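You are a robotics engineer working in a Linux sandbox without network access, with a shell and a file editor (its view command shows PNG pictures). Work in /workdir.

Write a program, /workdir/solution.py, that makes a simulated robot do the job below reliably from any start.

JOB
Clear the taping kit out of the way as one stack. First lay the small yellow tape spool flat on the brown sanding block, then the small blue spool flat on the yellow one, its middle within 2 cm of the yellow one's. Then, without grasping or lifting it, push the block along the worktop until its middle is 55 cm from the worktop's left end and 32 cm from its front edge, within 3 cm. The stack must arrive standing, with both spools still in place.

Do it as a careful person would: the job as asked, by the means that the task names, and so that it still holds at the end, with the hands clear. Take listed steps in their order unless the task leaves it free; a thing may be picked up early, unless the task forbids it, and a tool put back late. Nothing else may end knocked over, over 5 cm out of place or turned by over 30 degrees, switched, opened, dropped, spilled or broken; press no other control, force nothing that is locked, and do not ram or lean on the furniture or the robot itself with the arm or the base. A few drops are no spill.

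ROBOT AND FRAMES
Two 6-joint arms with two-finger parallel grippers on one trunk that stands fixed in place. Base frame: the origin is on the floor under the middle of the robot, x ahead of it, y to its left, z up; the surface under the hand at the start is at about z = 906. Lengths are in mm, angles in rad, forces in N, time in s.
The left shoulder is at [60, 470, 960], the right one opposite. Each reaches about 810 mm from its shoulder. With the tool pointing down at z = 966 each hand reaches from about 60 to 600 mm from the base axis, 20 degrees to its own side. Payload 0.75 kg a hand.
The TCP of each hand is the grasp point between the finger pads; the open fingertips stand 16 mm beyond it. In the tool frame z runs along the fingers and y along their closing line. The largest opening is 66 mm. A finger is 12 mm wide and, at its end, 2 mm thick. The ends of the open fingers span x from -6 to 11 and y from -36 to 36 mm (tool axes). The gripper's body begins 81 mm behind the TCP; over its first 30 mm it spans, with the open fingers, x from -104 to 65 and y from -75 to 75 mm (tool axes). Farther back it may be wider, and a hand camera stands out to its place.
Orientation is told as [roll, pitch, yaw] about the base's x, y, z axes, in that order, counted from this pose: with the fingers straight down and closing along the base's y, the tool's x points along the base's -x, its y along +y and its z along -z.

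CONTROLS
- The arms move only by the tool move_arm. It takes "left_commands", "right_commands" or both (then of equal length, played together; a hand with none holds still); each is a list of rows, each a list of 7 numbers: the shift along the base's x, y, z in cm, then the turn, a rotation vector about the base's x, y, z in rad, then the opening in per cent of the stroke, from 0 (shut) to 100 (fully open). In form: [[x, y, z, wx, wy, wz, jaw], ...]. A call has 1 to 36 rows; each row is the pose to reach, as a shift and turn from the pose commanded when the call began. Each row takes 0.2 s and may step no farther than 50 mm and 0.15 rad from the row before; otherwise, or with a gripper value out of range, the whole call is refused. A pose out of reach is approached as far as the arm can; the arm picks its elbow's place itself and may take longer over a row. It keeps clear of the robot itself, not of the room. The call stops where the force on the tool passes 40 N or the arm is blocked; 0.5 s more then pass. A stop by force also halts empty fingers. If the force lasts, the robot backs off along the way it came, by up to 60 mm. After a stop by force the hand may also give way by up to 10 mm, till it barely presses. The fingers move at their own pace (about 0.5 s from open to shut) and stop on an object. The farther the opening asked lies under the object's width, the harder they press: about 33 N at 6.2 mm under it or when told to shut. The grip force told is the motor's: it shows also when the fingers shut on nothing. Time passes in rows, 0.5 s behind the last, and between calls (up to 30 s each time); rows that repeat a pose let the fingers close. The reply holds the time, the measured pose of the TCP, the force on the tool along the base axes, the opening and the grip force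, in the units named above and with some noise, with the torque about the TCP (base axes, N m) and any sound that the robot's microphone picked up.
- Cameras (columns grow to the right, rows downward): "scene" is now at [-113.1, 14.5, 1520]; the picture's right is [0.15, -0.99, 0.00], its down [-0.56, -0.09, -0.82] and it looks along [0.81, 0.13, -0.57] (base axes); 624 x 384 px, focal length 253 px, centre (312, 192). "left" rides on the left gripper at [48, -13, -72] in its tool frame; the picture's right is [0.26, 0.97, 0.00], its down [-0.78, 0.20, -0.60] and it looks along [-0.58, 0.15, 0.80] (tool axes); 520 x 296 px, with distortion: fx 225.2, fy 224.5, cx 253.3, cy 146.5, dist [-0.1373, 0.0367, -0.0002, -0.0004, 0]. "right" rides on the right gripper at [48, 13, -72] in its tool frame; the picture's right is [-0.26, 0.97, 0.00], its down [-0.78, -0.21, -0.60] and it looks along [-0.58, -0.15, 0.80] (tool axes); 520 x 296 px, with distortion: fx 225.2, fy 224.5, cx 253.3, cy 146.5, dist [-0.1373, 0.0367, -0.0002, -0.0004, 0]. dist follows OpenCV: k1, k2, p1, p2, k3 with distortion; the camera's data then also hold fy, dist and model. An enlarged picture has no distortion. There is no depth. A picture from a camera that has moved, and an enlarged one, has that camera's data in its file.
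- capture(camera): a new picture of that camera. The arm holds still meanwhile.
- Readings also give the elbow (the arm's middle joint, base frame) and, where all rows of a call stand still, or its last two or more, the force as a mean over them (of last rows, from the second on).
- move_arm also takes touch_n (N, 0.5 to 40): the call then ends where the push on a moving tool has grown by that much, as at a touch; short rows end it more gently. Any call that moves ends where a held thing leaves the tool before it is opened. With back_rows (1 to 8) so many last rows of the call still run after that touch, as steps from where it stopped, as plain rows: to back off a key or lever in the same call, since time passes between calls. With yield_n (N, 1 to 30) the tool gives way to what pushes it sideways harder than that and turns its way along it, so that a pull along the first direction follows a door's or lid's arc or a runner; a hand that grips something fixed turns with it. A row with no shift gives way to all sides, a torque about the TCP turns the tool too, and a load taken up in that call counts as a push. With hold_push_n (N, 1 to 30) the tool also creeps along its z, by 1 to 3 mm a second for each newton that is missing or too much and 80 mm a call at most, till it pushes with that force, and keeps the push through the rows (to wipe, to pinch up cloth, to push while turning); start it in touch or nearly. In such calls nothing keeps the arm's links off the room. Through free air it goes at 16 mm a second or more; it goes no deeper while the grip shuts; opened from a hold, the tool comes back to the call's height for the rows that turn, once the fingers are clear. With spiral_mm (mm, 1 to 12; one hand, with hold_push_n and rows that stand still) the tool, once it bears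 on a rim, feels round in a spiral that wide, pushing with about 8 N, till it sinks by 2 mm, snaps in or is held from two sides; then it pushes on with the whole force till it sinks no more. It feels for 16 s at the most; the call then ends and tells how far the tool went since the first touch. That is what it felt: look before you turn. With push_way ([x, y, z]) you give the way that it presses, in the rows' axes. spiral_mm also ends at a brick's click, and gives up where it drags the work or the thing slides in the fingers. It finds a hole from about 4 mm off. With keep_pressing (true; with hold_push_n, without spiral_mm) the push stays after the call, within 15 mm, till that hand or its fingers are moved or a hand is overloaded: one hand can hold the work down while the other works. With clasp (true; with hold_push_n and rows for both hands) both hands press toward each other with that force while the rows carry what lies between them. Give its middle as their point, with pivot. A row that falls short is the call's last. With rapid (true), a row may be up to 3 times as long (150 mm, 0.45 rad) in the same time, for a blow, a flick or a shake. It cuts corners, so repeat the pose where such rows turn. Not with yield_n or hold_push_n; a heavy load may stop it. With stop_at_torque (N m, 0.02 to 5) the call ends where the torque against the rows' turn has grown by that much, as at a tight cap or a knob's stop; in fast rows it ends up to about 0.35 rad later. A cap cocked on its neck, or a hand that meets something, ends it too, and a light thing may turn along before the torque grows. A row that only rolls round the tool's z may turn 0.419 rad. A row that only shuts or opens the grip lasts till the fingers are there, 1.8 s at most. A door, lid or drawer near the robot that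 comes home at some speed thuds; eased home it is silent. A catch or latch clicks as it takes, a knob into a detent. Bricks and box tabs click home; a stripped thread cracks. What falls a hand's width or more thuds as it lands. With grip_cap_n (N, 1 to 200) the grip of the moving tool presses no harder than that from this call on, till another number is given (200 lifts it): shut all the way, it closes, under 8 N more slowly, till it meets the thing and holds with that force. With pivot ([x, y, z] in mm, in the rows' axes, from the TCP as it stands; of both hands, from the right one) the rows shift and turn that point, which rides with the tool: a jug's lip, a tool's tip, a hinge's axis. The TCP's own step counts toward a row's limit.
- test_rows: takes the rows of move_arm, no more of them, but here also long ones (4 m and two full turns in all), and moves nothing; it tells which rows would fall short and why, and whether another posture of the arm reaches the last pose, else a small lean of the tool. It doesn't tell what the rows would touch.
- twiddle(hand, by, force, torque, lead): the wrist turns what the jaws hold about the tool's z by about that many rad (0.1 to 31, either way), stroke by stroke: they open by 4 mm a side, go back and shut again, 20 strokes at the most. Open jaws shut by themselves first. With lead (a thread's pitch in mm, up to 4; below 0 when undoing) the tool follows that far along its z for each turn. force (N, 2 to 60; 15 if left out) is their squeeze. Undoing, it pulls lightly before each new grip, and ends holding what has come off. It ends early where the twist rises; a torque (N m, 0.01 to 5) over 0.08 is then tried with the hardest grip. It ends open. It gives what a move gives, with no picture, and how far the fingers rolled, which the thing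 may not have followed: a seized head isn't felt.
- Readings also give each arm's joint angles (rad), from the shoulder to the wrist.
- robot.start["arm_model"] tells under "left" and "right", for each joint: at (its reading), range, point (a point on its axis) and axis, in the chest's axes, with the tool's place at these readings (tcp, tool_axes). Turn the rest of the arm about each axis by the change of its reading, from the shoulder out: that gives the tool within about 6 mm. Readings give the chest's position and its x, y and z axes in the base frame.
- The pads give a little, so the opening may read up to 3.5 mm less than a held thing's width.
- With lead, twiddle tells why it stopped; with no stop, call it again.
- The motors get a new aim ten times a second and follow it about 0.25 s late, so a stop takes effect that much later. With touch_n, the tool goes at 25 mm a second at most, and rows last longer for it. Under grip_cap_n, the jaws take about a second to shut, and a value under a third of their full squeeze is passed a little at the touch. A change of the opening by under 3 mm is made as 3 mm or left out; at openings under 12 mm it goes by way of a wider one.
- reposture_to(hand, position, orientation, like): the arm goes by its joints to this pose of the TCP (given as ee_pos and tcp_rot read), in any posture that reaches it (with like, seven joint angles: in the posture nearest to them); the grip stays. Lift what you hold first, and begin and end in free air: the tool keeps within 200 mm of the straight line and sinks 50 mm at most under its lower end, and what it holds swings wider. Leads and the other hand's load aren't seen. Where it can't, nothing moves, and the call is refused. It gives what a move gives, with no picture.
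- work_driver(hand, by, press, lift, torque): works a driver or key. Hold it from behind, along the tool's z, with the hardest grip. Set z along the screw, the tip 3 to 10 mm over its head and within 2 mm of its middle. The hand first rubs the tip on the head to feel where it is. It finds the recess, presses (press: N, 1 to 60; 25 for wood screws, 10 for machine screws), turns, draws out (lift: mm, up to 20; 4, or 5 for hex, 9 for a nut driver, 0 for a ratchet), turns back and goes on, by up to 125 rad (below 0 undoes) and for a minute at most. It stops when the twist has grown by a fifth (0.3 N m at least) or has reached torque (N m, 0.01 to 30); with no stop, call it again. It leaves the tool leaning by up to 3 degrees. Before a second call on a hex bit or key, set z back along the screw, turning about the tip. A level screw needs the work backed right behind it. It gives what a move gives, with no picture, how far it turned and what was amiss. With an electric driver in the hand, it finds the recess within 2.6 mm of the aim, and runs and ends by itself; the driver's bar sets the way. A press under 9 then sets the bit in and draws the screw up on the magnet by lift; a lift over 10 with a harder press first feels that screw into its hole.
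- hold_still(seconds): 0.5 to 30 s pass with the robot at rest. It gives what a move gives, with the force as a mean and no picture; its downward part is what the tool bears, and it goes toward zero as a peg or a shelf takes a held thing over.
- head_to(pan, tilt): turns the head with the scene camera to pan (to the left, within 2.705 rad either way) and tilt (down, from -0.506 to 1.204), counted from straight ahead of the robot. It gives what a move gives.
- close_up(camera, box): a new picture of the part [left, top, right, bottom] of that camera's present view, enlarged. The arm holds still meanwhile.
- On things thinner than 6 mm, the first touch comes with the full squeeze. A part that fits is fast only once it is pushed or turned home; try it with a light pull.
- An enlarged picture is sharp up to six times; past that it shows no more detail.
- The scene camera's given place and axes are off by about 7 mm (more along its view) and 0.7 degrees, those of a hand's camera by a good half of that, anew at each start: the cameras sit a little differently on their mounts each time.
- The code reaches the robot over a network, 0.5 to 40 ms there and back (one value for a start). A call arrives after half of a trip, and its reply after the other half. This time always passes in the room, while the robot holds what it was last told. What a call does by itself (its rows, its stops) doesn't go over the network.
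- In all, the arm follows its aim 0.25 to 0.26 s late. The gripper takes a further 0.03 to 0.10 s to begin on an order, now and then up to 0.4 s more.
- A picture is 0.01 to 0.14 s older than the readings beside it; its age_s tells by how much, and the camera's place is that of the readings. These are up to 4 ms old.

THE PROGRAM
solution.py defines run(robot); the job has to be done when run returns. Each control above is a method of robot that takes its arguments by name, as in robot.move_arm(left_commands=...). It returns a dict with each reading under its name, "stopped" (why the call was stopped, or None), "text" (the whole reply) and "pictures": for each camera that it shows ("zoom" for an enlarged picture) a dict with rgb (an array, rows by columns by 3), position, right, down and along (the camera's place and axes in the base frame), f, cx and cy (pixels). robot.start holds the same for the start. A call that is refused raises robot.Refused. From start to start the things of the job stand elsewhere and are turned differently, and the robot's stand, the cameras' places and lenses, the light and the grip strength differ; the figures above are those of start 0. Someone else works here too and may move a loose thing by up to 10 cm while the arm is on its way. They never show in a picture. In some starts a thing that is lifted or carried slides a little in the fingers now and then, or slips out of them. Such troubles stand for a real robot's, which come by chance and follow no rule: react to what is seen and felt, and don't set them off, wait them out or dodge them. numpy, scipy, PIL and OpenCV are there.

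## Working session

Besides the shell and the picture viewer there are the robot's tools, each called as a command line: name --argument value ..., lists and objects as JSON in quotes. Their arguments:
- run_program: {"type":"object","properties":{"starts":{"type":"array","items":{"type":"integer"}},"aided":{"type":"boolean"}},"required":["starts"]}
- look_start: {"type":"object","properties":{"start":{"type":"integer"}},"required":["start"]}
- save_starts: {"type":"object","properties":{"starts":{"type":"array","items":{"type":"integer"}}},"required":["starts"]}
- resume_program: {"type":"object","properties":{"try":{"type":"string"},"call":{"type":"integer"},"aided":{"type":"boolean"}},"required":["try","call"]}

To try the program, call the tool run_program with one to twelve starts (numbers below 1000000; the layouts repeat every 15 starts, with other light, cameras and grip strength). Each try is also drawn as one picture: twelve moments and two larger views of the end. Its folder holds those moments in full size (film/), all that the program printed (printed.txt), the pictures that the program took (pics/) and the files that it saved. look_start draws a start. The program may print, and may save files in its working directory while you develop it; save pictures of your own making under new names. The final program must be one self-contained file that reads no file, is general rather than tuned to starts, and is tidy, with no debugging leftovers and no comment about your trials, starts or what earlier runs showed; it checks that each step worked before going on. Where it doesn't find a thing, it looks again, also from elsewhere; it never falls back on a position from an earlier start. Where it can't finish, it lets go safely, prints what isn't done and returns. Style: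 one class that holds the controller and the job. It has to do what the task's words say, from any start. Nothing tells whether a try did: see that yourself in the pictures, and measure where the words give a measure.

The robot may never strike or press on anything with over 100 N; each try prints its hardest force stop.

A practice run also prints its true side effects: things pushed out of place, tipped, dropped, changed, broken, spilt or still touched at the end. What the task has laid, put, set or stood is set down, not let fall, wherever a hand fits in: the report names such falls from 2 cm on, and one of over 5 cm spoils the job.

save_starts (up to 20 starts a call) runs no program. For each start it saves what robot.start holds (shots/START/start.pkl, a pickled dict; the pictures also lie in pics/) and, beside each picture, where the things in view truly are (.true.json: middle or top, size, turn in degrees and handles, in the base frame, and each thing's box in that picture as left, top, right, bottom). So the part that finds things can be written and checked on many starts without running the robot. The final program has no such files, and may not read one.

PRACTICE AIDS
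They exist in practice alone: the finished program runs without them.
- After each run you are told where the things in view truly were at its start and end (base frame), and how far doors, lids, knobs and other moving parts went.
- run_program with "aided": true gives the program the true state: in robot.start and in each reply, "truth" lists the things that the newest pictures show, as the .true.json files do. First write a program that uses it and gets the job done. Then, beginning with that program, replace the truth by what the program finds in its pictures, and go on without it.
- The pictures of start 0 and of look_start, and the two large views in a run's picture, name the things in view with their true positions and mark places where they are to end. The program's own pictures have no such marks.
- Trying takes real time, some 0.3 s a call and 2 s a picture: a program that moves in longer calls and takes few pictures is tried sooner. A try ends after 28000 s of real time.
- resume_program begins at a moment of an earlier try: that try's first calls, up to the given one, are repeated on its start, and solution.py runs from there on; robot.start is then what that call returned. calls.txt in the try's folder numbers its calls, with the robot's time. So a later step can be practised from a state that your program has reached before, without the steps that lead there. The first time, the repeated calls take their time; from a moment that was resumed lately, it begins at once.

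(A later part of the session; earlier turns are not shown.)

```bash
    shifts = np.array(list(itertools.product(side, side, deep))) @ [across, np.cross(sight, across), sight]
    best = (-np.inf,)
    for extra in turns:
        rot = turn(extra) @ guess.rot
        points, _, normals, _ = seen_outline(view, guess.kind, guess.pos, rot)
        pixels = project(view, (guess.pos + shifts)[:, None] + points[::2] @ rot.T)
        inner, outer = (sample(contrast, pixels + d * normals[::2], np.nan, 0) for d in (-2.5, 2.5))
        scores = np.nansum(inner - outer, axis=1)
        if scores.max() > best[0]:
            best = scores.max(), shifts[scores.argmax()], extra
    return np.r_[best[1], best[2], 0.0]


def locate(view, guess, span, doubt, covers=(), turns=((0, 0, 0),)):
    """Fit a thing's outline to the picture.  Gives the thing with its fit's quality, or None.

    span is how far from the guess to search; doubt is the guess's uncertainty in position, tilt
    and yaw; covers are things in front of it; turns are other orientations to start from.
    """
    kind = guess.kind
    own = view.masks[kind]
    tint = view.rgb @ np.float32(TINTS[kind])
    hidden = np.zeros_like(own) if kind == "fingers" else covered(view, covers, 1)
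    contrast = cv2.GaussianBlur((own if kind == "fingers" else own * tint).astype(np.float32), (0, 0), 1.3)
    contrast[hidden] = np.nan
    x = search(view, guess, np.array(turns, float), span, contrast)
    prior = np.r_[np.zeros(3), x[3:]]
    stiffness = 1 / np.array([doubt[0]] * 3 + [doubt[1]] * 2 + [doubt[2], 0.4]) ** 2
    nudges = np.array([0.01] * 3 + [1e-4] * 3 + [0.01])

    def pose(x):
        return guess.pos + x[:3], turn(x[3:6]) @ guess.rot

    def misfit(x):
        pos, rot = pose(x)
        return ((project(view, pos + points @ rot.T) - edges) * normals).sum(axis=1) + x[6]

    for reach in (7, 4.5, 3, 2, 2):
        points, pixels, normals, main = seen_outline(view, kind, *pose(x))
        steps = np.arange(-reach - 2, reach + 2.01, 0.25)
        profiles = sample(tint, pixels[:, None] + steps[:, None] * normals[:, None])
        fall = -4 * gaussian_filter1d(profiles, 3, axis=1, order=1)[:, 8:-8]
        peak = np.clip(fall.argmax(axis=1), 1, fall.shape[1] - 2)
        before, at, after = (fall[np.arange(len(peak)), peak + d] for d in (-1, 0, 1))
        fine = np.clip((before - after) / np.minimum(before - 2 * at + after, -1e-9), -2, 2)
        edges = pixels + (steps[8 + peak] + fine / 8)[:, None] * normals
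        free = np.all([sample(hidden, pixels + d * normals, 1.0) < 0.5 for d in (-3, 0, 3)], axis=0)
        usable = (free & (at > 0.02) & (at >= np.maximum(before, after))
                  & (~main | (sample(own, edges - 2.5 * normals) > 0.5)))
        if reach > 4 and (usable & main).sum() > 40:
            usable &= main
        if usable.sum() < 12:
            return None
        for _ in range(3):
            error = misfit(x)
            jac = np.array([misfit(x + d) - error for d in np.diag(nudges)]).T / nudges
            weights = usable * np.where(main, 1.0, 0.5) / (1 + (4 * error / reach) ** 2) ** 2
            x = x - np.linalg.solve(jac.T @ (jac * weights[:, None]) + np.diag(stiffness),
                                    jac.T @ (weights * error) + stiffness * (x - prior))
    good = usable & (np.abs(misfit(x)) < 1.0)
    found = thing(kind, *pose(x))
    found.quality = good.sum() / free.sum()
    return found if found.quality > 0.6 and good.sum() >= 16 else None


def patches(view, kind):
    """Rough poses of the patches in a wide picture that have this thing's colour and size."""
    count, labels, stats, _ = cv2.connectedComponentsWithStats(view.masks[kind].astype(np.uint8))
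    least, most = (60, 175) if kind == "block" else (25, 105)
    for label in 1 + np.argsort(-stats[1:count, cv2.CC_STAT_AREA]):
        points = on_plane(view, np.argwhere(labels == label)[:, ::-1].astype(float), TOP + 25)
        middle, sides, degrees = cv2.minAreaRect(points[:, :2].astype(np.float32))
        if len(points) >= 12 and least < max(sides) < most and 100 < middle[0] < 900:
            yaw = np.radians(degrees + 90 * (sides[1] > sides[0]))
            yield thing(kind, [*middle, TOP + 25], turn(yaw * UP))


def trace_line(view, origin, yaw, offsets, extent, slack, crease=False):
    """Points of the first long straight edge (or dark crease) that is met going out toward yaw."""
    offsets, spans = np.arange(*offsets, 1.0), np.arange(*extent, 6.0)
    grid = origin + offsets[:, None, None] * heading(yaw) + spans[:, None] * heading(yaw + np.pi / 2)
    pixels = project(view, grid)
    shade = np.log(sample(view.rgb.mean(axis=2), pixels, 1.0) + 0.02)
    blocked = sample(view.masks["coloured"] | (view.rgb.max(axis=2) < 0.3), pixels, 1.0)
    if crease:
        response = 400 * gaussian_filter1d(shade, 14, axis=0, order=2)
    else:
        response = -8 * gaussian_filter1d(shade, 2, axis=0, order=1)
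    response[gaussian_filter1d(blocked, 14 if crease else 3, axis=0) > 0.02] = 0
    rows, cols = np.meshgrid(np.arange(len(offsets)), np.arange(len(spans)), indexing="ij")
    slopes = np.arange(-slack, slack, 0.005)
    lines = np.array([np.median(map_coordinates(response, [rows + s * spans, cols], order=1), axis=1)
                      for s in slopes])
    strength = (lines if crease else np.abs(lines)).max(axis=0)
    met = np.flatnonzero(strength > max(0.025, 0.15 * strength.max()))
    if not len(met):
        return None
    row = met[0] + strength[met[0]:met[0] + (40 if crease else 10)].argmax()
    best = np.abs(lines[:, row]).argmax()
    near = np.abs(rows - row - slopes[best] * spans) < (20 if crease else 6)
    signed = np.where(near, response * np.sign(lines[best, row]), 0)
    keep = signed.max(axis=0) > 0.4 * strength[row]
    return grid[signed.argmax(axis=0), cols[0]][keep]


def fit_worktop(eye, foot, yaw, front, left, back):
    """The worktop's front left corner and yaw, with the turn and shift that set the camera right.

    The front edge and the back are parallel, the left end is square to them, and the block's foot,
    whose distance is known from its size, stands on the top.
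    """
    def shift(x):
        return (TOP - eye[2] - (turn([*x[:2], 0]) @ (foot - eye))[2]) * UP

    def misfit(x):
        errors = [x[:2] / 0.015]
        for points, side, offset, noise in ((front, 0, x[3], 3), (left, np.pi / 2, x[4], 4), (back, 0, x[5], 12)):
            if points is not None:
                moved = eye + shift(x)
                flat = at_height(moved, moved + (points - eye) @ turn([*x[:2], 0]).T, TOP)
                errors.append((flat @ heading(x[2] + side) - offset) / noise)
        return np.concatenate(errors)

    start = [0, 0, yaw, np.median(front @ heading(yaw)), np.median(left @ heading(yaw + np.pi / 2)),
             0 if back is None else np.median(back @ heading(yaw))]
    x = least_squares(misfit, start, loss="soft_l1", x_scale=[0.01] * 3 + [5] * 3).x
    corner = x[3] * heading(x[2]) + x[4] * heading(x[2] + np.pi / 2) + TOP * UP
    return corner, x[2], turn([*x[:2], 0]), shift(x)


class TapingKitJob:
    """The controller of head and arms, and the job.

    A step that does not work out raises RuntimeError; the job then looks anew and goes on from
    what it sees.
    """

    def __init__(self, robot):
        self.robot = robot
        self.reading = robot.start
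        self.arms = [self.make_arm(name, side) for name, side in (("left", 1), ("right", -1))]
        self.gaze = (0.1, 0.8)
        self.head_pose = None
        self.head_turn, self.head_shift = np.eye(3), np.zeros(3)
        self.corner = self.worktop_yaw = self.goal = None
        self.things = {}
        self.clutter = np.empty((0, 3))
        self.hand_shape = hand_points()

    def make_arm(self, name, side):
        model, picture = self.reading["arm_model"][name], self.reading["pictures"][name]
        chest, chest_axes = np.array(self.reading["chest position"]), np.array(self.reading["chest axes"])
        arm = SimpleNamespace(
            name=name, side=side, zero=np.array(model["at"])[JOINTS],
            axes=unit(np.array(model["axis"])[JOINTS] @ chest_axes),
            points=chest + np.array(model["point"])[JOINTS] @ chest_axes,
            tcp=chest + model["tcp"] @ chest_axes,
            tool=Rotation.from_matrix((model["tool_axes"] @ chest_axes).T).as_matrix(),
            drag=np.zeros(6), jaw=OPEN, held=None, parked=None, calibrated=False,
            twist=np.eye(3),        # from the tool's axes as read to its true ones
            shift=np.zeros(3))      # from the head camera's positions to this arm's
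        tcp, rot = self.read_pose(arm)
        arm.mount_pos, arm.mount_axes = (picture["position"] - tcp) @ rot, camera_axes(picture) @ rot
        arm.lens = arm.mount_pos
        return arm

    # ------------------------------------------------------------ moving

    def read_pose(self, arm):
        rot = Rotation.from_euler("xyz", self.reading[f"{arm.name}_tcp_rot"]).as_matrix() @ TOOL_DOWN
        return np.array(self.reading[f"{arm.name}_ee_pos"]), rot

    def pose(self, arm):
        """The grip point and the tool's true axes."""
        tcp, rot = self.read_pose(arm)
        return tcp + rot @ GRIP, rot @ arm.twist

    def play(self, arm, rows, **options):
        self.reading = self.robot.move_arm(**{f"{arm.name}_commands": rows}, **options)
        return self.reading["stopped"]

    def glide(self, arm, point, rot, speed):
        """One straight move of the grip point, with the joints' friction allowed for."""
        start, start_rot = self.pose(arm)
        swing = turn_vector(rot @ start_rot.T)
        count = int(5 * max(np.linalg.norm(point - start) / speed, np.linalg.norm(swing) / 0.35))
        shares = np.cumsum([0.5] + [1.0] * count + [0.6, 0.25])
        q = inverse(arm, *self.read_pose(arm), np.array(self.reading[f"{arm.name}_joint angles"])[JOINTS])
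        commands = [command_for(arm, q, arm.drag)]
        for share in shares / shares[-1]:
            axes = turn(share * swing) @ start_rot @ arm.twist.T
            last, q = q, inverse(arm, start + share * (point - start) - axes @ GRIP, axes, q)
            arm.drag = np.clip(arm.drag + (q - last) / 0.002, -1, 1)
            commands.append(command_for(arm, q, arm.drag))
        for first in range(0, len(commands) - 1, 36):
            base, base_rot = commands[first]
            stopped = self.play(arm, [[*((p - base) / 10).tolist(), *turn_vector(r @ base_rot.T).tolist(), arm.jaw]
                                      for p, r in commands[first + 1:first + 37]])
            if stopped:
                arm.drag = np.zeros(6)
                raise RuntimeError(f"the {arm.name} arm stopped: {stopped}")

    def move(self, arm, point, rot=None, within=None, speed=100.0):
        """Move the grip point; with within, correct until it is read that near."""
        rot = self.pose(arm)[1] if rot is None else rot
        arm.parked = None
        for _ in range(4):
            self.glide(arm, point, rot, speed)
            if within is None or np.linalg.norm(self.pose(arm)[0] - point) <= within:
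                break

    def set_jaw(self, arm, jaw):
        arm.jaw = jaw
        self.play(arm, [[0.0] * 6 + [jaw]], grip_cap_n=SQUEEZE)

    def reaches(self, arm, point, rot):
        wrist = point - rot @ GRIP - 200 * rot[:, 2]
        return np.linalg.norm(wrist - arm.points[1]) < WRIST_REACH and apart(wrist, arm.points[1]) > 120

    def rise(self, arm):
        """Draw the empty hand back along its fingers until it is above everything."""
        point, rot = self.pose(arm)
        missing = TOP + 95 + arm.shift[2] - point[2]
        if missing > 12:
            way = unit(-rot[:, 2] + 0.3 * UP)
            self.move(arm, point + way * missing / way[2], rot, speed=70)

    def park(self, place=0):
        """Take both hands out of the head camera's way."""
        point, pitch = PARKS[place]
        for arm in self.arms:
            if arm.parked != place:
                self.rise(arm)
                arm.jaw = OPEN
                self.move(arm, np.array(point) * (1, arm.side, 1), tool_rot(0, pitch))
                arm.parked = place

    # ------------------------------------------------------------ head camera

    def head_view(self, picture):
        axes = camera_axes(picture)
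        return make_view(picture, picture["position"] + self.head_shift @ axes, self.head_turn @ axes)

    def overviews(self):
        """Wide pictures from one head pose after another, then with the hands parked elsewhere."""
        for place, (pan, tilt) in itertools.product(range(len(PARKS)), HEAD_TURNS):
            self.park(place)
            pose = (self.gaze[0] + pan, self.gaze[1] + tilt)
            if pose != self.head_pose:
                self.reading = self.robot.head_to(pan=pose[0], tilt=pose[1])
                self.head_pose = pose
            yield self.head_view(self.robot.capture(camera="scene")["pictures"]["scene"])

    def close_up(self, view, point):
        size = view.size / np.clip(np.linalg.norm(point - view.pos) / view.focal[0] * 1.6, 1, 6)
        corner = np.clip(project(view, point) - size / 2, 0, view.size - size)
        box = np.r_[corner, corner + size].tolist()
        return self.head_view(self.robot.close_up(camera="scene", box=box)["pictures"]["zoom"])

    def find(self, view, kind, covers):
        """The thing of this kind, measured in a close-up; its height comes from its size."""
        yaws = [a * UP for a in np.arange(-0.3, 0.31, 0.06)]
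        leans = [lean * heading(a) for lean in (0.45, 0.9, 1.35) for a in np.arange(10) * np.pi / 5]
        for guess in itertools.islice(patches(view, kind), 4):
            zoom = self.close_up(view, guess.pos)
            if kind == "block":
                found = locate(zoom, guess, 22, (40, 0.01, 0.2), covers, yaws)
            else:
                found = (locate(zoom, guess, 36, (60, 0.1, 0.001), covers)
                         or locate(zoom, guess, 24, (60, 0.3, 0.001), covers, leans))
            if found and -15 < found.pos[2] - TOP < 90:
                return found
        return None

    def survey(self):
        """Measure the worktop's left end and front edge, and from them the block's goal."""
        block = next(filter(None, (self.find(view, "block", ()) for view in self.overviews())), None)
        if block is None:
            raise RuntimeError("the sanding block is not to be seen")
        self.gaze = (float(bearing(block.pos + (150, 130, 0))), 0.8)
        for view in self.overviews():
            block = self.find(view, "block", ())
            if block is None:
                continue
            foot = block.pos - BLOCK[2] * UP
            origin = at_height(view.pos, foot, TOP)
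            front = trace_line(view, origin, np.pi, (20, 480), (-330, 330), 0.3)
            if front is None:
                continue
            yaw = -np.arctan(np.polyfit(front[:, 1], front[:, 0], 1)[0])
            origin -= np.median((origin - front) @ heading(yaw)) * heading(yaw)
            left = trace_line(view, origin + 270 * heading(yaw), yaw + np.pi / 2, (60, 900), (-250, 250), 0.07)
            if left is None:
                continue
            length = np.median((left - origin) @ heading(yaw + np.pi / 2))
            origin += (length - 480) * heading(yaw + np.pi / 2)
            back = trace_line(view, origin, yaw, (420, 900), (-430, 430), 0.06, crease=True)
            self.corner, self.worktop_yaw, rot, shift = fit_worktop(view.pos, foot, yaw, front, left, back)
            self.head_turn, self.head_shift = view.axes @ rot.T @ view.axes.T, view.axes @ shift
            self.goal = self.corner + turn(self.worktop_yaw * UP) @ (FROM_FRONT, -FROM_LEFT, 0)
            return
        raise RuntimeError("the worktop's edges are not to be seen")

    def from_edges(self, points):
        """Distances from the worktop's front edge and left end."""
        return ((points - self.corner) @ turn(self.worktop_yaw * UP))[..., :2] * (1, -1)

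    def look(self):
        """Find the three things anew, and mark whatever else stands on the worktop."""
        self.things = things = {}
        for number, view in enumerate(self.overviews()):
            for kind in ("blue", "yellow", "block"):
                found = things.get(kind) or self.find_under(view, kind) or self.find(view, kind, things.values())
                if found:
                    things[kind] = self.settle(view, found)
            if number == 0:
                first = view
            if len(things) == 3:
                grid = np.array(list(itertools.product(range(150, 800, 8), range(-800, 800, 8), [TOP])))
                others = first.masks["coloured"] & ~covered(first, things.values(), 4)
                taken = (sample(others, project(first, grid)) > 0.5) & (self.from_edges(grid) > 0).all(axis=1)
                self.clutter = grid[taken] + CLUTTER_H * UP
                return
        raise RuntimeError("not to be seen: " + ", ".join(sorted(set(HUES) - set(things))))

    def find_under(self, view, kind):
        """The yellow spool, by its rim, where the blue one lies on it."""
        blue = self.things.get("blue")
        if kind != "yellow" or not blue or blue.pos[2] < TOP + 1.5 * SPOOL_H:
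            return None
        guess = thing(kind, blue.pos - SPOOL_H * UP)
        found = locate(self.close_up(view, guess.pos), guess, 22, (15, 0.005, 0.001), [blue])
        return found and thing(kind, at_height(view.pos, found.pos, guess.pos[2]))

    @staticmethod
    def settle(view, item):
        """Put a level thing exactly at the nearest height that it can rest at."""
        levels = TOP + np.array([BLOCK[2]] if item.kind == "block" else
                                [SPOOL_H, 2 * SPOOL_H, BLOCK[2] + SPOOL_H, BLOCK[2] + 2 * SPOOL_H])
        if tilt_of(item) > 0.12:
            return item
        level = levels[np.abs(levels - item.pos[2]).argmin()]
        return thing(item.kind, at_height(view.pos, item.pos, level), level_turn(item.rot[:, 2]) @ item.rot)

    # ------------------------------------------------------------ hand cameras

    def hand_view(self, arm):
        """A picture from the hand, placed by the calibrated lens and the tool's true axes."""
        picture = self.robot.capture(camera=arm.name)["pictures"][arm.name]
        if not arm.calibrated:
            in_tool = make_view(picture, arm.mount_pos, arm.mount_axes)
            fingers = locate(in_tool, thing("fingers", (0, 0, 0)), 15, (10, 0.001, 0.001))
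            if fingers is None:
                raise RuntimeError(f"the {arm.name} fingertips are not to be made out")
            arm.lens, arm.calibrated = arm.mount_pos - fingers.pos, fingers.quality > 0.8
        rot = camera_axes(picture).T @ arm.mount_axes
        grip = picture["position"] + rot @ (GRIP - arm.mount_pos)
        rot = rot @ arm.twist
        view = make_view(picture, grip + rot @ (arm.lens - GRIP), arm.mount_axes @ rot.T)
        view.grip, view.tool = grip, rot
        return view

    def sight(self, arm, view, guess, span, doubt, covers=(), square=False):
        """Locate a thing from the hand.  A level thing also shows how the hand is truly tilted,
        and with square the block shows how the hand is truly turned."""
        turns = [a * UP for a in (-0.07, 0, 0.07)] if guess.kind == "block" and span > 20 else [0 * UP]
        found = locate(view, guess, span, doubt, covers, turns)
        if found is None:
            raise RuntimeError(f"the hand does not see the {guess.kind} thing where it was")
        if tilt_of(guess) < 0.01:
            fix = guess.rot @ found.rot.T if square else level_turn(found.rot[:, 2])
            arm.twist = arm.twist @ view.tool.T @ fix @ view.tool
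            found.pos, found.rot = view.grip + fix @ (found.pos - view.grip), fix @ found.rot
        return found

    def check_load(self, arm):
        """Measure how the spool sits in the fingers.  Gives the picture and the spool."""
        view = self.hand_view(arm)
        guess = thing(arm.held.kind, view.grip + view.tool @ arm.held.pos, view.tool @ arm.held.rot)
        leans = [a * view.tool[:, 1] for a in (-0.6, -0.3, 0.3, 0.6)]
        spool = (locate(view, guess, 8, (10, 0.1, 0.001))
                 or locate(view, guess, 18, (15, 0.3, 0.001), turns=leans))
        if spool is None or self.reading[f"{arm.name}_opening"] < 25:
            raise RuntimeError(f"the {guess.kind} spool is not in the fingers")
        arm.held = thing(spool.kind, (spool.pos - view.grip) @ view.tool, view.tool.T @ spool.rot)
        return view, spool

    # ------------------------------------------------------------ planning

    def obstacles(self, *but):
        return np.vstack([self.clutter] + [columns(t) for kind, t in self.things.items() if kind not in but])

    @staticmethod
    def grip_point(spool, rot):
        """Where the grip point goes so that the fingertips stay just above what the spool lies on."""
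        drop = (rot @ (GRIP - TIP_NEAR))[2]
        return spool.pos - SPOOL_H / 2 * spool.rot[:, 2] + (TIP_CLEARANCE + drop - SPOOL_H / 2) * UP

    def best_yaw(self, arm, spool, pitch, tops, placing):
        """Cost and yaw of the best way for this hand to take or set down a spool lying there."""
        radial = bearing(spool.pos - arm.points[1])
        tops = tops[apart(tops, spool.pos) < 200]
        options = [(np.inf, radial)]
        for yaw in radial + np.arange(-1.5, 1.51, 0.15):
            rot = tool_rot(yaw, pitch)
            point = self.grip_point(spool, rot)
            if not all(self.reaches(arm, p, rot) for p in
                       (point + (15 if placing else 35) * UP, point - LOOK_BACK * rot[:, 2])):
                continue
            room = clearance(point + self.hand_shape @ rot.T, tops)
            cost = abs(yaw - radial) + 0.25 * max(0, 18 - room) + 2 * max(0, 5 - room)
            if placing:
                cost += 0.03 * max(0, 45 - self.from_edges(point - LOOK_BACK * heading(yaw)).min())
            elif tilt_of(spool) > 0.12:
                cost += 25 * abs(rot[:, 1] @ spool.rot[:, 2])
            options.append((cost, yaw))
        return min(options)

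    def plan_carry(self, spool, base, arms=None):
        """The best arm and tool axes for taking the spool and laying it on base."""
        laid = thing(spool.kind, base.pos + SPOOL_H * UP)
        around_spool, around_base = self.obstacles(spool.kind), self.obstacles(spool.kind, base.kind)
        if spool.pos[2] > TOP + 1.5 * SPOOL_H and tilt_of(spool) < 0.12:
            around_spool = around_spool[around_spool[:, 2] > spool.pos[2] - SPOOL_H + 1]
        around_base = around_base[around_base[:, 2] > base.pos[2] + 1]
        plans = []
        for arm, pitch in itertools.product(arms or self.arms, PITCHES):
            take_cost, take_yaw = self.best_yaw(arm, spool, pitch, around_spool, False)
            lay_cost, lay_yaw = self.best_yaw(arm, laid, pitch, around_base, True)
            plans.append(SimpleNamespace(cost=take_cost + lay_cost + 2 * pitch, arm=arm,
                                         take=tool_rot(take_yaw, pitch), lay=tool_rot(lay_yaw, pitch)))
        return min(plans, key=lambda plan: plan.cost)

    def free_places(self, kind, near, block_room=125.0):
        """Bare places on the worktop for a spool, the nearest first."""
        grid = np.array(list(itertools.product(range(240, 640, 30), range(-600, 601, 30), [TOP])))
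        tops = self.obstacles(kind)
        usable = ((self.from_edges(grid) > 65).all(axis=1) & (apart(grid[:, None], tops).min(axis=1) > 70)
                  & (apart(grid, self.things["block"].pos) > block_room))
        grid = grid[usable]
        return [thing("worktop", point) for point in grid[np.argsort(apart(grid, near))]]

    # ------------------------------------------------------------ the spools

    def take(self, arm, spool, rot):
        """Come down round the spool in steps, looking before each, and grip it."""
        seen = thing(spool.kind, spool.pos + arm.shift, spool.rot)
        level = rot[2, 2] ** -1 * -1
        steps = ((LOOK_BACK, 42, 0.1, None), (48 * level, 14, 0.03, 5.0), (23 * level, 8, 0.02, 2.5), (0, 6, 0.02, 3.5))
        for back, span, tilt_doubt, allowed in steps:
            for _ in range(4):
                self.move(arm, self.grip_point(seen, rot) - back * rot[:, 2], rot,
                          within=allowed and 0.6 * allowed, speed=50 if allowed else 100)
                seen = self.sight(arm, self.hand_view(arm), seen, span, (span, tilt_doubt, 0.001))
                miss = (self.pose(arm)[0] - self.grip_point(seen, rot)) @ rot + back * UP
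                if allowed is None or np.linalg.norm(miss[:2] if back else miss) < allowed:
                    break
            else:
                raise RuntimeError(f"the fingers do not line up with the {spool.kind} spool")
        arm.shift = seen.pos - spool.pos
        point, rot = self.pose(arm)
        self.set_jaw(arm, SHUT)
        arm.held = thing(spool.kind, (seen.pos - point) @ rot * (1, 0, 1), rot.T @ seen.rot)
        if not 42 < self.reading[f"{arm.name}_opening"] < 58:
            self.let_go(arm)
            raise RuntimeError(f"the fingers missed the {spool.kind} spool")

    def hover_point(self, arm, rot, over, gap):
        """The grip point at which the lowest part of load and fingers is gap above that point."""
        normal = rot @ arm.held.rot[:, 2]
        middle = rot @ arm.held.pos - SPOOL_H / 2 * normal
        lowest = min(middle[2] - SPOOL_H / 2 * abs(normal[2]) - SPOOL_R * np.linalg.norm(normal[:2]),
                     (rot @ (TIP_NEAR - GRIP))[2], (rot @ (TIP_FAR - GRIP))[2])
        return over - middle * (1, 1, 0) + (gap - lowest) * UP

    def carry(self, arm, over, rot):
        """Lift the held spool just clear of all that lies on the way and take it over that point."""
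        point, axes = self.pose(arm)
        start, end = point - arm.shift, over - arm.shift
        tops = self.obstacles(arm.held.kind)
        way = np.linspace(start, end, 30)
        passed = tops[apart(tops[:, None], way).min(axis=1) < 62, 2]
        height = max(passed.max(initial=TOP + BLOCK[2] - 3), end[2] - CARRY_CLEARANCE) + arm.shift[2]
        lifted = self.hover_point(arm, axes, height * UP, CARRY_CLEARANCE)
        self.move(arm, np.array([*point[:2], max(point[2], lifted[2])]), axes, within=4, speed=50)
        self.check_load(arm)
        self.move(arm, self.hover_point(arm, rot, np.array([*over[:2], height]), CARRY_CLEARANCE), rot,
                  within=5, speed=80)

    def levelled(self, arm, rot, over):
        """The tool pitched, as far as the arm allows, so that the held spool is level."""
        normal = rot @ arm.held.rot[:, 2]
        yaw, pitch = bearing(-rot[:, 0]), np.arccos(-rot[2, 2])
        wanted = np.clip(pitch + np.arctan2(normal @ heading(yaw), normal[2]), -0.2, PITCHES[-1] + 0.06)
        for share in (1.0, 0.75, 0.5, 0.25):
            option = tool_rot(yaw, pitch + share * (wanted - pitch))
            if self.reaches(arm, over + 10 * UP, option):
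                return option
        return rot

    def lay_on(self, arm, base, rot):
        """Lay the held spool on the middle of base, which is watched until the fingers open."""
        seen = thing(base.kind, base.pos + arm.shift, base.rot)
        short = LOOK_BACK * heading(bearing(-rot[:, 0]))
        self.carry(arm, seen.pos - short + 5 * UP, rot)
        view, spool = self.check_load(arm)
        seen = self.sight(arm, view, seen, 36, (25, 0.03, 0.1), [spool])
        arm.shift = seen.pos - base.pos
        rot = self.levelled(arm, rot, seen.pos)
        self.move(arm, self.hover_point(arm, rot, seen.pos - short, CARRY_CLEARANCE), rot, within=3, speed=50)
        for _ in range(4):
            self.move(arm, self.hover_point(arm, rot, seen.pos, CARRY_CLEARANCE - 2), rot, within=2, speed=60)
            view, spool = self.check_load(arm)
            seen = self.sight(arm, view, seen, 10, (3, 0.005, 0.03), [spool])
            rot = self.levelled(arm, rot, seen.pos)
            if apart(spool.pos, seen.pos) < 4:
                break
        for _ in range(3):
            self.move(arm, self.hover_point(arm, rot, seen.pos, -2), rot, speed=20)
            view, spool = self.check_load(arm)
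            seen = self.sight(arm, view, seen, 6, (1.5, 0.003, 0.02), [spool])
            if self.pose(arm)[0][2] < self.hover_point(arm, rot, seen.pos, 1.5)[2]:
                break
        self.let_go(arm)

    def lay_down(self, arm, place, rot):
        """Lay the held spool on a bare place of the worktop."""
        point = place.pos + arm.shift
        self.carry(arm, point, rot)
        self.check_load(arm)
        rot = self.levelled(arm, rot, point)
        self.move(arm, self.hover_point(arm, rot, point, 12), rot, within=2, speed=50)
        self.move(arm, self.hover_point(arm, rot, point, -3), rot, speed=20)
        self.let_go(arm)

    def let_go(self, arm):
        self.set_jaw(arm, OPEN)
        arm.held = None
        point, rot = self.pose(arm)
        self.move(arm, point + 25 * unit(UP - rot[:, 2]), rot, speed=35)
        self.rise(arm)

    def put_aside(self, arm):
        """Free the hand of a spool that cannot go where it was meant to."""
        point, rot = self.pose(arm)
        if self.reading[f"{arm.name}_opening"] < 25:
            self.move(arm, point + 40 * unit(UP - rot[:, 2]), rot, speed=50)
            arm.held = None
            return
        kind, pitch = arm.held.kind, np.arccos(-rot[2, 2])
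        tops = self.obstacles(kind)
        for place in self.free_places(kind, point, block_room=200):
            cost, yaw = self.best_yaw(arm, thing(kind, place.pos + SPOOL_H * UP), pitch, tops, True)
            if cost < 2:
                return self.lay_down(arm, place, tool_rot(yaw, pitch))
        raise RuntimeError(f"there is no free place for the {kind} spool")

    def shift_spool(self, spool, base=None):
        """Move a spool to a bare place; with base, to one from which it can be laid on that."""
        plans = []
        near = spool.pos if base is None else (spool.pos + base.pos) / 2
        for place in self.free_places(spool.kind, near)[:40]:
            plan = self.plan_carry(spool, place)
            plan.place = place
            plan.cost += apart(place.pos, spool.pos) / 400
            if base is not None and np.isfinite(plan.cost):
                plan.cost += self.plan_carry(thing(spool.kind, place.pos + SPOOL_H * UP), base).cost
            plans.append(plan)
        plan = min(plans, key=lambda plan: plan.cost, default=None)
        if plan is None or np.isinf(plan.cost):
            raise RuntimeError(f"the {spool.kind} spool is out of reach")
        self.take(plan.arm, spool, plan.take)
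        self.lay_down(plan.arm, plan.place, plan.lay)

    def stack(self, spool, base):
        plan = self.plan_carry(spool, base)
        if np.isinf(plan.cost) or tilt_of(spool) > 0.25:
            self.shift_spool(spool, base)
        else:
            self.take(plan.arm, spool, plan.take)
            self.lay_on(plan.arm, base, plan.lay)

    # ------------------------------------------------------------ the push

    def plan_stroke(self, block, goal, first_yaw, arms):
        """The next stroke of one fingertip on a side of the block, or None.

        It is aimed through the block's middle, and beside that as far as the block is to turn.
        """
        way = (goal - block.pos) * (1, 1, 0)
        faces = [(sign * block.rot[:, i], BLOCK[i] / 2, BLOCK[1 - i] / 2) for i in (0, 1) for sign in (1, -1)]
        for inward, depth, width in sorted(faces, key=lambda face: -(face[0] @ way) * face[2] ** 0.5):
            normal = bearing(inward)
            slant = wrap(bearing(way) - normal)
            if abs(slant) > 1.35:
                continue
            most = min(0.6, np.arctan2(width - 15, depth))
            ahead = heading(normal + np.clip(slant, -most, most))
            length = min(STROKE, way @ ahead)
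            turned = wrap(bearing(block.rot[:, 0]) - first_yaw, np.pi)
            wanted = np.clip(np.clip(0, turned + slant - 0.6 * most, turned + slant + 0.6 * most), -0.3, 0.3)
            bend = np.clip((wanted - turned) / 55, -0.005, 0.005)
            beside = np.cross(UP, inward)
            offset = -(depth * (ahead @ beside) + bend * FRICTION_RADIUS ** 2) / (ahead @ inward)
            lever = -depth * inward + np.clip(offset, 9 - width, width - 9) * beside
            contact = block.pos + lever + (PUSH_HEIGHT - BLOCK[2]) * UP
            travel = length * (ahead + bend * np.cross(UP, lever))
            for arm in arms:
                toward = wrap(bearing(contact - arm.points[1]) - normal)
                for pitch in (PUSH_PITCH, PUSH_PITCH + 0.1):
                    rot = tool_rot(normal + np.copysign(0.26, toward), pitch)
                    nose = rot @ (TIP_FAR + (0, np.copysign(2.7, rot[:, 1] @ inward), 0) - GRIP)
                    if all(self.reaches(arm, p - nose, rot) for p in (contact, contact + travel)):
                        return SimpleNamespace(arm=arm, rot=rot, inward=inward, start=contact - nose, travel=travel)
        return None

    def push(self):
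        """Push the block toward its goal with the shut fingers, looking again after each stroke."""
        block = self.things["block"]
        first_yaw = self.worktop_yaw + np.pi / 2 * round((bearing(block.rot[:, 0]) - self.worktop_yaw) / (np.pi / 2))
        arms = sorted(self.arms, key=lambda arm: apart(self.goal, arm.points[1]))
        stroke = self.plan_stroke(block, self.goal, first_yaw, arms)
        if stroke is None:
            raise RuntimeError("no hand reaches a side of the block to push it from")
        arm, first_rot = stroke.arm, stroke.rot
        load = [(self.things[kind].pos - block.pos) @ block.rot for kind in ("yellow", "blue")]
        seen = thing("block", block.pos + arm.shift, block.rot)
        stand = stroke.start + arm.shift
        for number in range(14):
            arm.jaw = OPEN
            self.move(arm, stand - 80 * stroke.rot[:, 2] + 12 * UP, stroke.rot)
            view = self.hand_view(arm)
            spools = [thing("spool", seen.pos + seen.rot @ offset) for offset in load]
            if number == 0:
                seen = self.sight(arm, view, seen, 40, (30, 0.08, 0.1), spools, square=True)
                arm.shift = seen.pos - block.pos
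            else:
                seen = self.sight(arm, view, seen, 24, (15, 0.01, 0.2), spools)
            goal = self.goal + arm.shift
            stroke = self.plan_stroke(seen, goal, first_yaw, [arm])
            if apart(seen.pos, goal) < 7 or stroke is None or np.linalg.norm(turn_vector(stroke.rot @ first_rot.T)) > 0.9:
                break
            arm.jaw = SHUT
            run_up = stroke.start - PUSH_RUN_UP * unit(stroke.travel)
            self.move(arm, run_up - 25 * stroke.rot[:, 2], stroke.rot, speed=60)
            self.move(arm, run_up, stroke.rot, within=2, speed=40)
            self.move(arm, stroke.start + stroke.travel, stroke.rot, speed=25)
            stand = stroke.start + stroke.travel
            seen.pos = seen.pos + stroke.travel
            self.move(arm, stand - 12 * stroke.inward - 30 * stroke.rot[:, 2], stroke.rot, speed=50)
        self.rise(arm)

    # ------------------------------------------------------------ the job

    def lies_on(self, kind, below, within):
        spool, base = self.things[kind], self.things[below]
        offset = np.abs((spool.pos - base.pos) @ base.rot)
        sideways = np.hypot(offset[0] / 2, offset[1]) if below == "block" else np.hypot(*offset[:2])
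        return tilt_of(spool) < 0.12 and abs(spool.pos[2] - base.pos[2] - SPOOL_H) < 3 and sideways < within

    def step(self):
        """Look, and do the first part of the job that is missing.  True when none is."""
        self.look()
        yellow, blue, block = (self.things[kind] for kind in ("yellow", "blue", "block"))
        stacked = self.lies_on("blue", "yellow", 12)
        if not self.lies_on("yellow", "block", 16 if stacked else 9):
            self.missing = "the yellow spool is not on the block"
            in_the_way = apart(blue.pos, block.pos) < 75 or apart(blue.pos, yellow.pos) < 50
            if in_the_way and blue.pos[2] > TOP + 1.3 * SPOOL_H:
                self.shift_spool(blue)
            else:
                self.stack(yellow, block)
        elif not stacked:
            self.missing = "the blue spool is not on the yellow one"
            self.stack(blue, yellow)
        elif apart(block.pos, self.goal) > 14:
            self.missing = f"the block is {apart(block.pos, self.goal):.0f} mm from its place"
            self.push()
        else:
            return True
        return False

    def run(self):
        self.missing = "nothing is stacked"
        for _ in range(16):
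            try:
                for arm in self.arms:
                    if arm.held:
                        self.put_aside(arm)
                if self.goal is None:
                    self.survey()
                if self.step():
                    front, left = self.from_edges(self.things["block"].pos)
                    print(f"Done: the stack stands {left:.0f} mm from the left end and {front:.0f} mm from the front edge.")
                    return
            except (RuntimeError, self.robot.Refused) as trouble:
                print(f"Trouble: {trouble}")
        print(f"Not done: {self.missing}.")


def run(robot):
    TapingKitJob(robot).run()
E
cat > dev/tail.py <<'E'


# ======== dev logging
import pickle as _pk, traceback as _tb, time as _time
_LOG = []
_STATE = {'truth': None, 'n': 0}
_locate = locate
def locate(view, guess, span, doubt, covers=(), turns=((0, 0, 0),)):
    covers = list(covers)
    f = _locate(view, guess, span, doubt, covers, turns)
    _LOG.append(('locate', _STATE['n'], view.pos, view.axes, vars(guess).copy(), span, doubt, [vars(c).copy() for c in covers], turns, f and vars(f).copy()))
    print(f"   locate {guess.kind} pic{_STATE['n']} span {span}:", None if f is None else f"{f.pos.round(1)} d {(f.pos-guess.pos).round(1)} tilt {np.degrees(f.rot[:2,2]).round(1)} yaw {np.degrees(bearing(f.rot[:,0])):.1f} q {f.quality:.2f}")
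    return f
class _Spy:
    def __init__(s, r): s.r = r; s.start = r.start; s.Refused = r.Refused
    def __getattr__(s, name):
        def call(**kw):
            r = getattr(s.r, name)(**kw); _STATE['n'] += 1
            _LOG.append((name, _STATE['n'], kw, r))
            t = r.get('truth')
            if t:
                t = [(x['name'][:6], x['centre'], x.get('tilt'), x.get('yaw') if 'block' in x['name'] else '') for x in t if 'spool' in x['name'] or 'block' in x['name']]
                if t != _STATE['truth'] and len(t) == 3: print('      truth', _STATE['n'], t); _STATE['truth'] = t
            if r.get('stopped'): print('   STOPPED', _STATE['n'], r['stopped'])
            return r
        return call
def _wrap(name):
    f = getattr(TapingKitJob, name)
    def g(self, *a, **k):
        print(f"> {name} call {_STATE['n']} t {self.reading.get('time_s')}", *[getattr(x, 'name', None) or getattr(x, 'kind', None) or (f"yaw {np.degrees(bearing(-x[:,0])):.0f} pitch {np.arccos(-x[2,2]):.2f}" if getattr(x, 'shape', 0) == (3, 3) else '') for x in a])
        r = f(self, *a, **k)
        if name == 'survey': print('   goal', self.goal.round(1), 'yaw', np.degrees(self.worktop_yaw).round(2))
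        if name == 'look': print('   things', {k: t.pos.round(1).tolist() for k, t in self.things.items()}, 'to go', (self.goal - self.things['block'].pos)[:2].round(1))
        return r
    setattr(TapingKitJob, name, g)
for _n in ('survey', 'look', 'take', 'lay_on', 'lay_down', 'put_aside', 'shift_spool', 'push', 'let_go'): _wrap(_n)
_glide = TapingKitJob.glide
def _g(self, arm, point, rot, speed, *a, **k):
    p0 = self.pose(arm)[0]
    try: return _glide(self, arm, point, rot, speed, *a, **k)
    finally:
        p, r = self.pose(arm)
        print(f"     glide {_STATE['n']} {arm.name} to {point.round(1)} len {np.linalg.norm(point-p0):.0f} err {(p-point).round(1)} rot {np.degrees(np.linalg.norm(turn_vector(r@rot.T))):.1f} F {np.linalg.norm(self.reading[arm.name+'_wrist_force']):.0f} open {self.reading[arm.name+'_opening']}")
TapingKitJob.glide = _g
def run(robot):
    np.set_printoptions(suppress=True, linewidth=200)
    _LOG.append(('start', 0, None, robot.start)); t0 = _time.process_time()
    try: TapingKitJob(_Spy(robot)).run()
    except Exception: _tb.print_exc(file=__import__('sys').stdout)
    finally:
        print('cpu', round(_time.process_time() - t0), 's'); _pk.dump(_LOG, open('log.pkl', 'wb'))
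E
cat > dev/t_survey.py <<'E'
import pickle,glob,sys,time
import numpy as np, main as M
np.set_printoptions(precision=1,suppress=True,linewidth=200)
class Fake:
    def __init__(s,start,cap,zoom): s.start=start; s.cap=cap; s.z=zoom
    def capture(s,camera): return s.cap
    def close_up(s,camera,box): return s.z
    def head_to(s,**k): return s.start
for f in sorted(glob.glob('../runs/005_*/log.pkl')):
    L=pickle.load(open(f,'rb')); cap=[e for e in L if e[0]=='cap'][0][1]; z=[e for e in L if e[0]=='zoom'][0][1]
    J=M.TapingKitJob(Fake(L[0][1],cap,z)); J.park=lambda p=0:None; t=time.time()
    J.survey(); v=J.head_view(cap['pictures']['scene']); b=J.settle(v,J.find(v,'block',()))
    tr=np.array([t for t in cap['truth'] if 'block' in t['name']][0]['centre'])
    print(f,'block err',b.pos-tr,'edges',J.from_edges(b.pos),'turn',np.degrees(M.turn_vector(J.head_turn)),round(time.time()-t,1))
E
cd dev; python t_survey.py
```

```text
../runs/005_start0/log.pkl block err [-1.8  6.7 15. ] edges [170.9 558.3] turn [-1.   0.4 -0.4] 1.2
../runs/005_start1/log.pkl block err [ 3.6  4.5 15. ] edges [170.8 556.1] turn [ 0.5 -0.4  0.4] 1.1
../runs/005_start10/log.pkl block err [ 1.  -0.4 15. ] edges [170.9 554.5] turn [ 0.3 -0.   0. ] 1.2
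../runs/005_start12/log.pkl block err [ 8.3 -1.9 15. ] edges [171.1 556.2] turn [ 0.2  0.2 -0.2] 1.2
../runs/005_start4/log.pkl block err [ 7.3  3.4 15. ] edges [171.8 556.5] turn [-0.2  0.1 -0.1] 1.0
../runs/005_start9/log.pkl block err [-6.8  4.8 15. ] edges [171.1 556.9] turn [ 0.1  0.3 -0.3] 1.1
```

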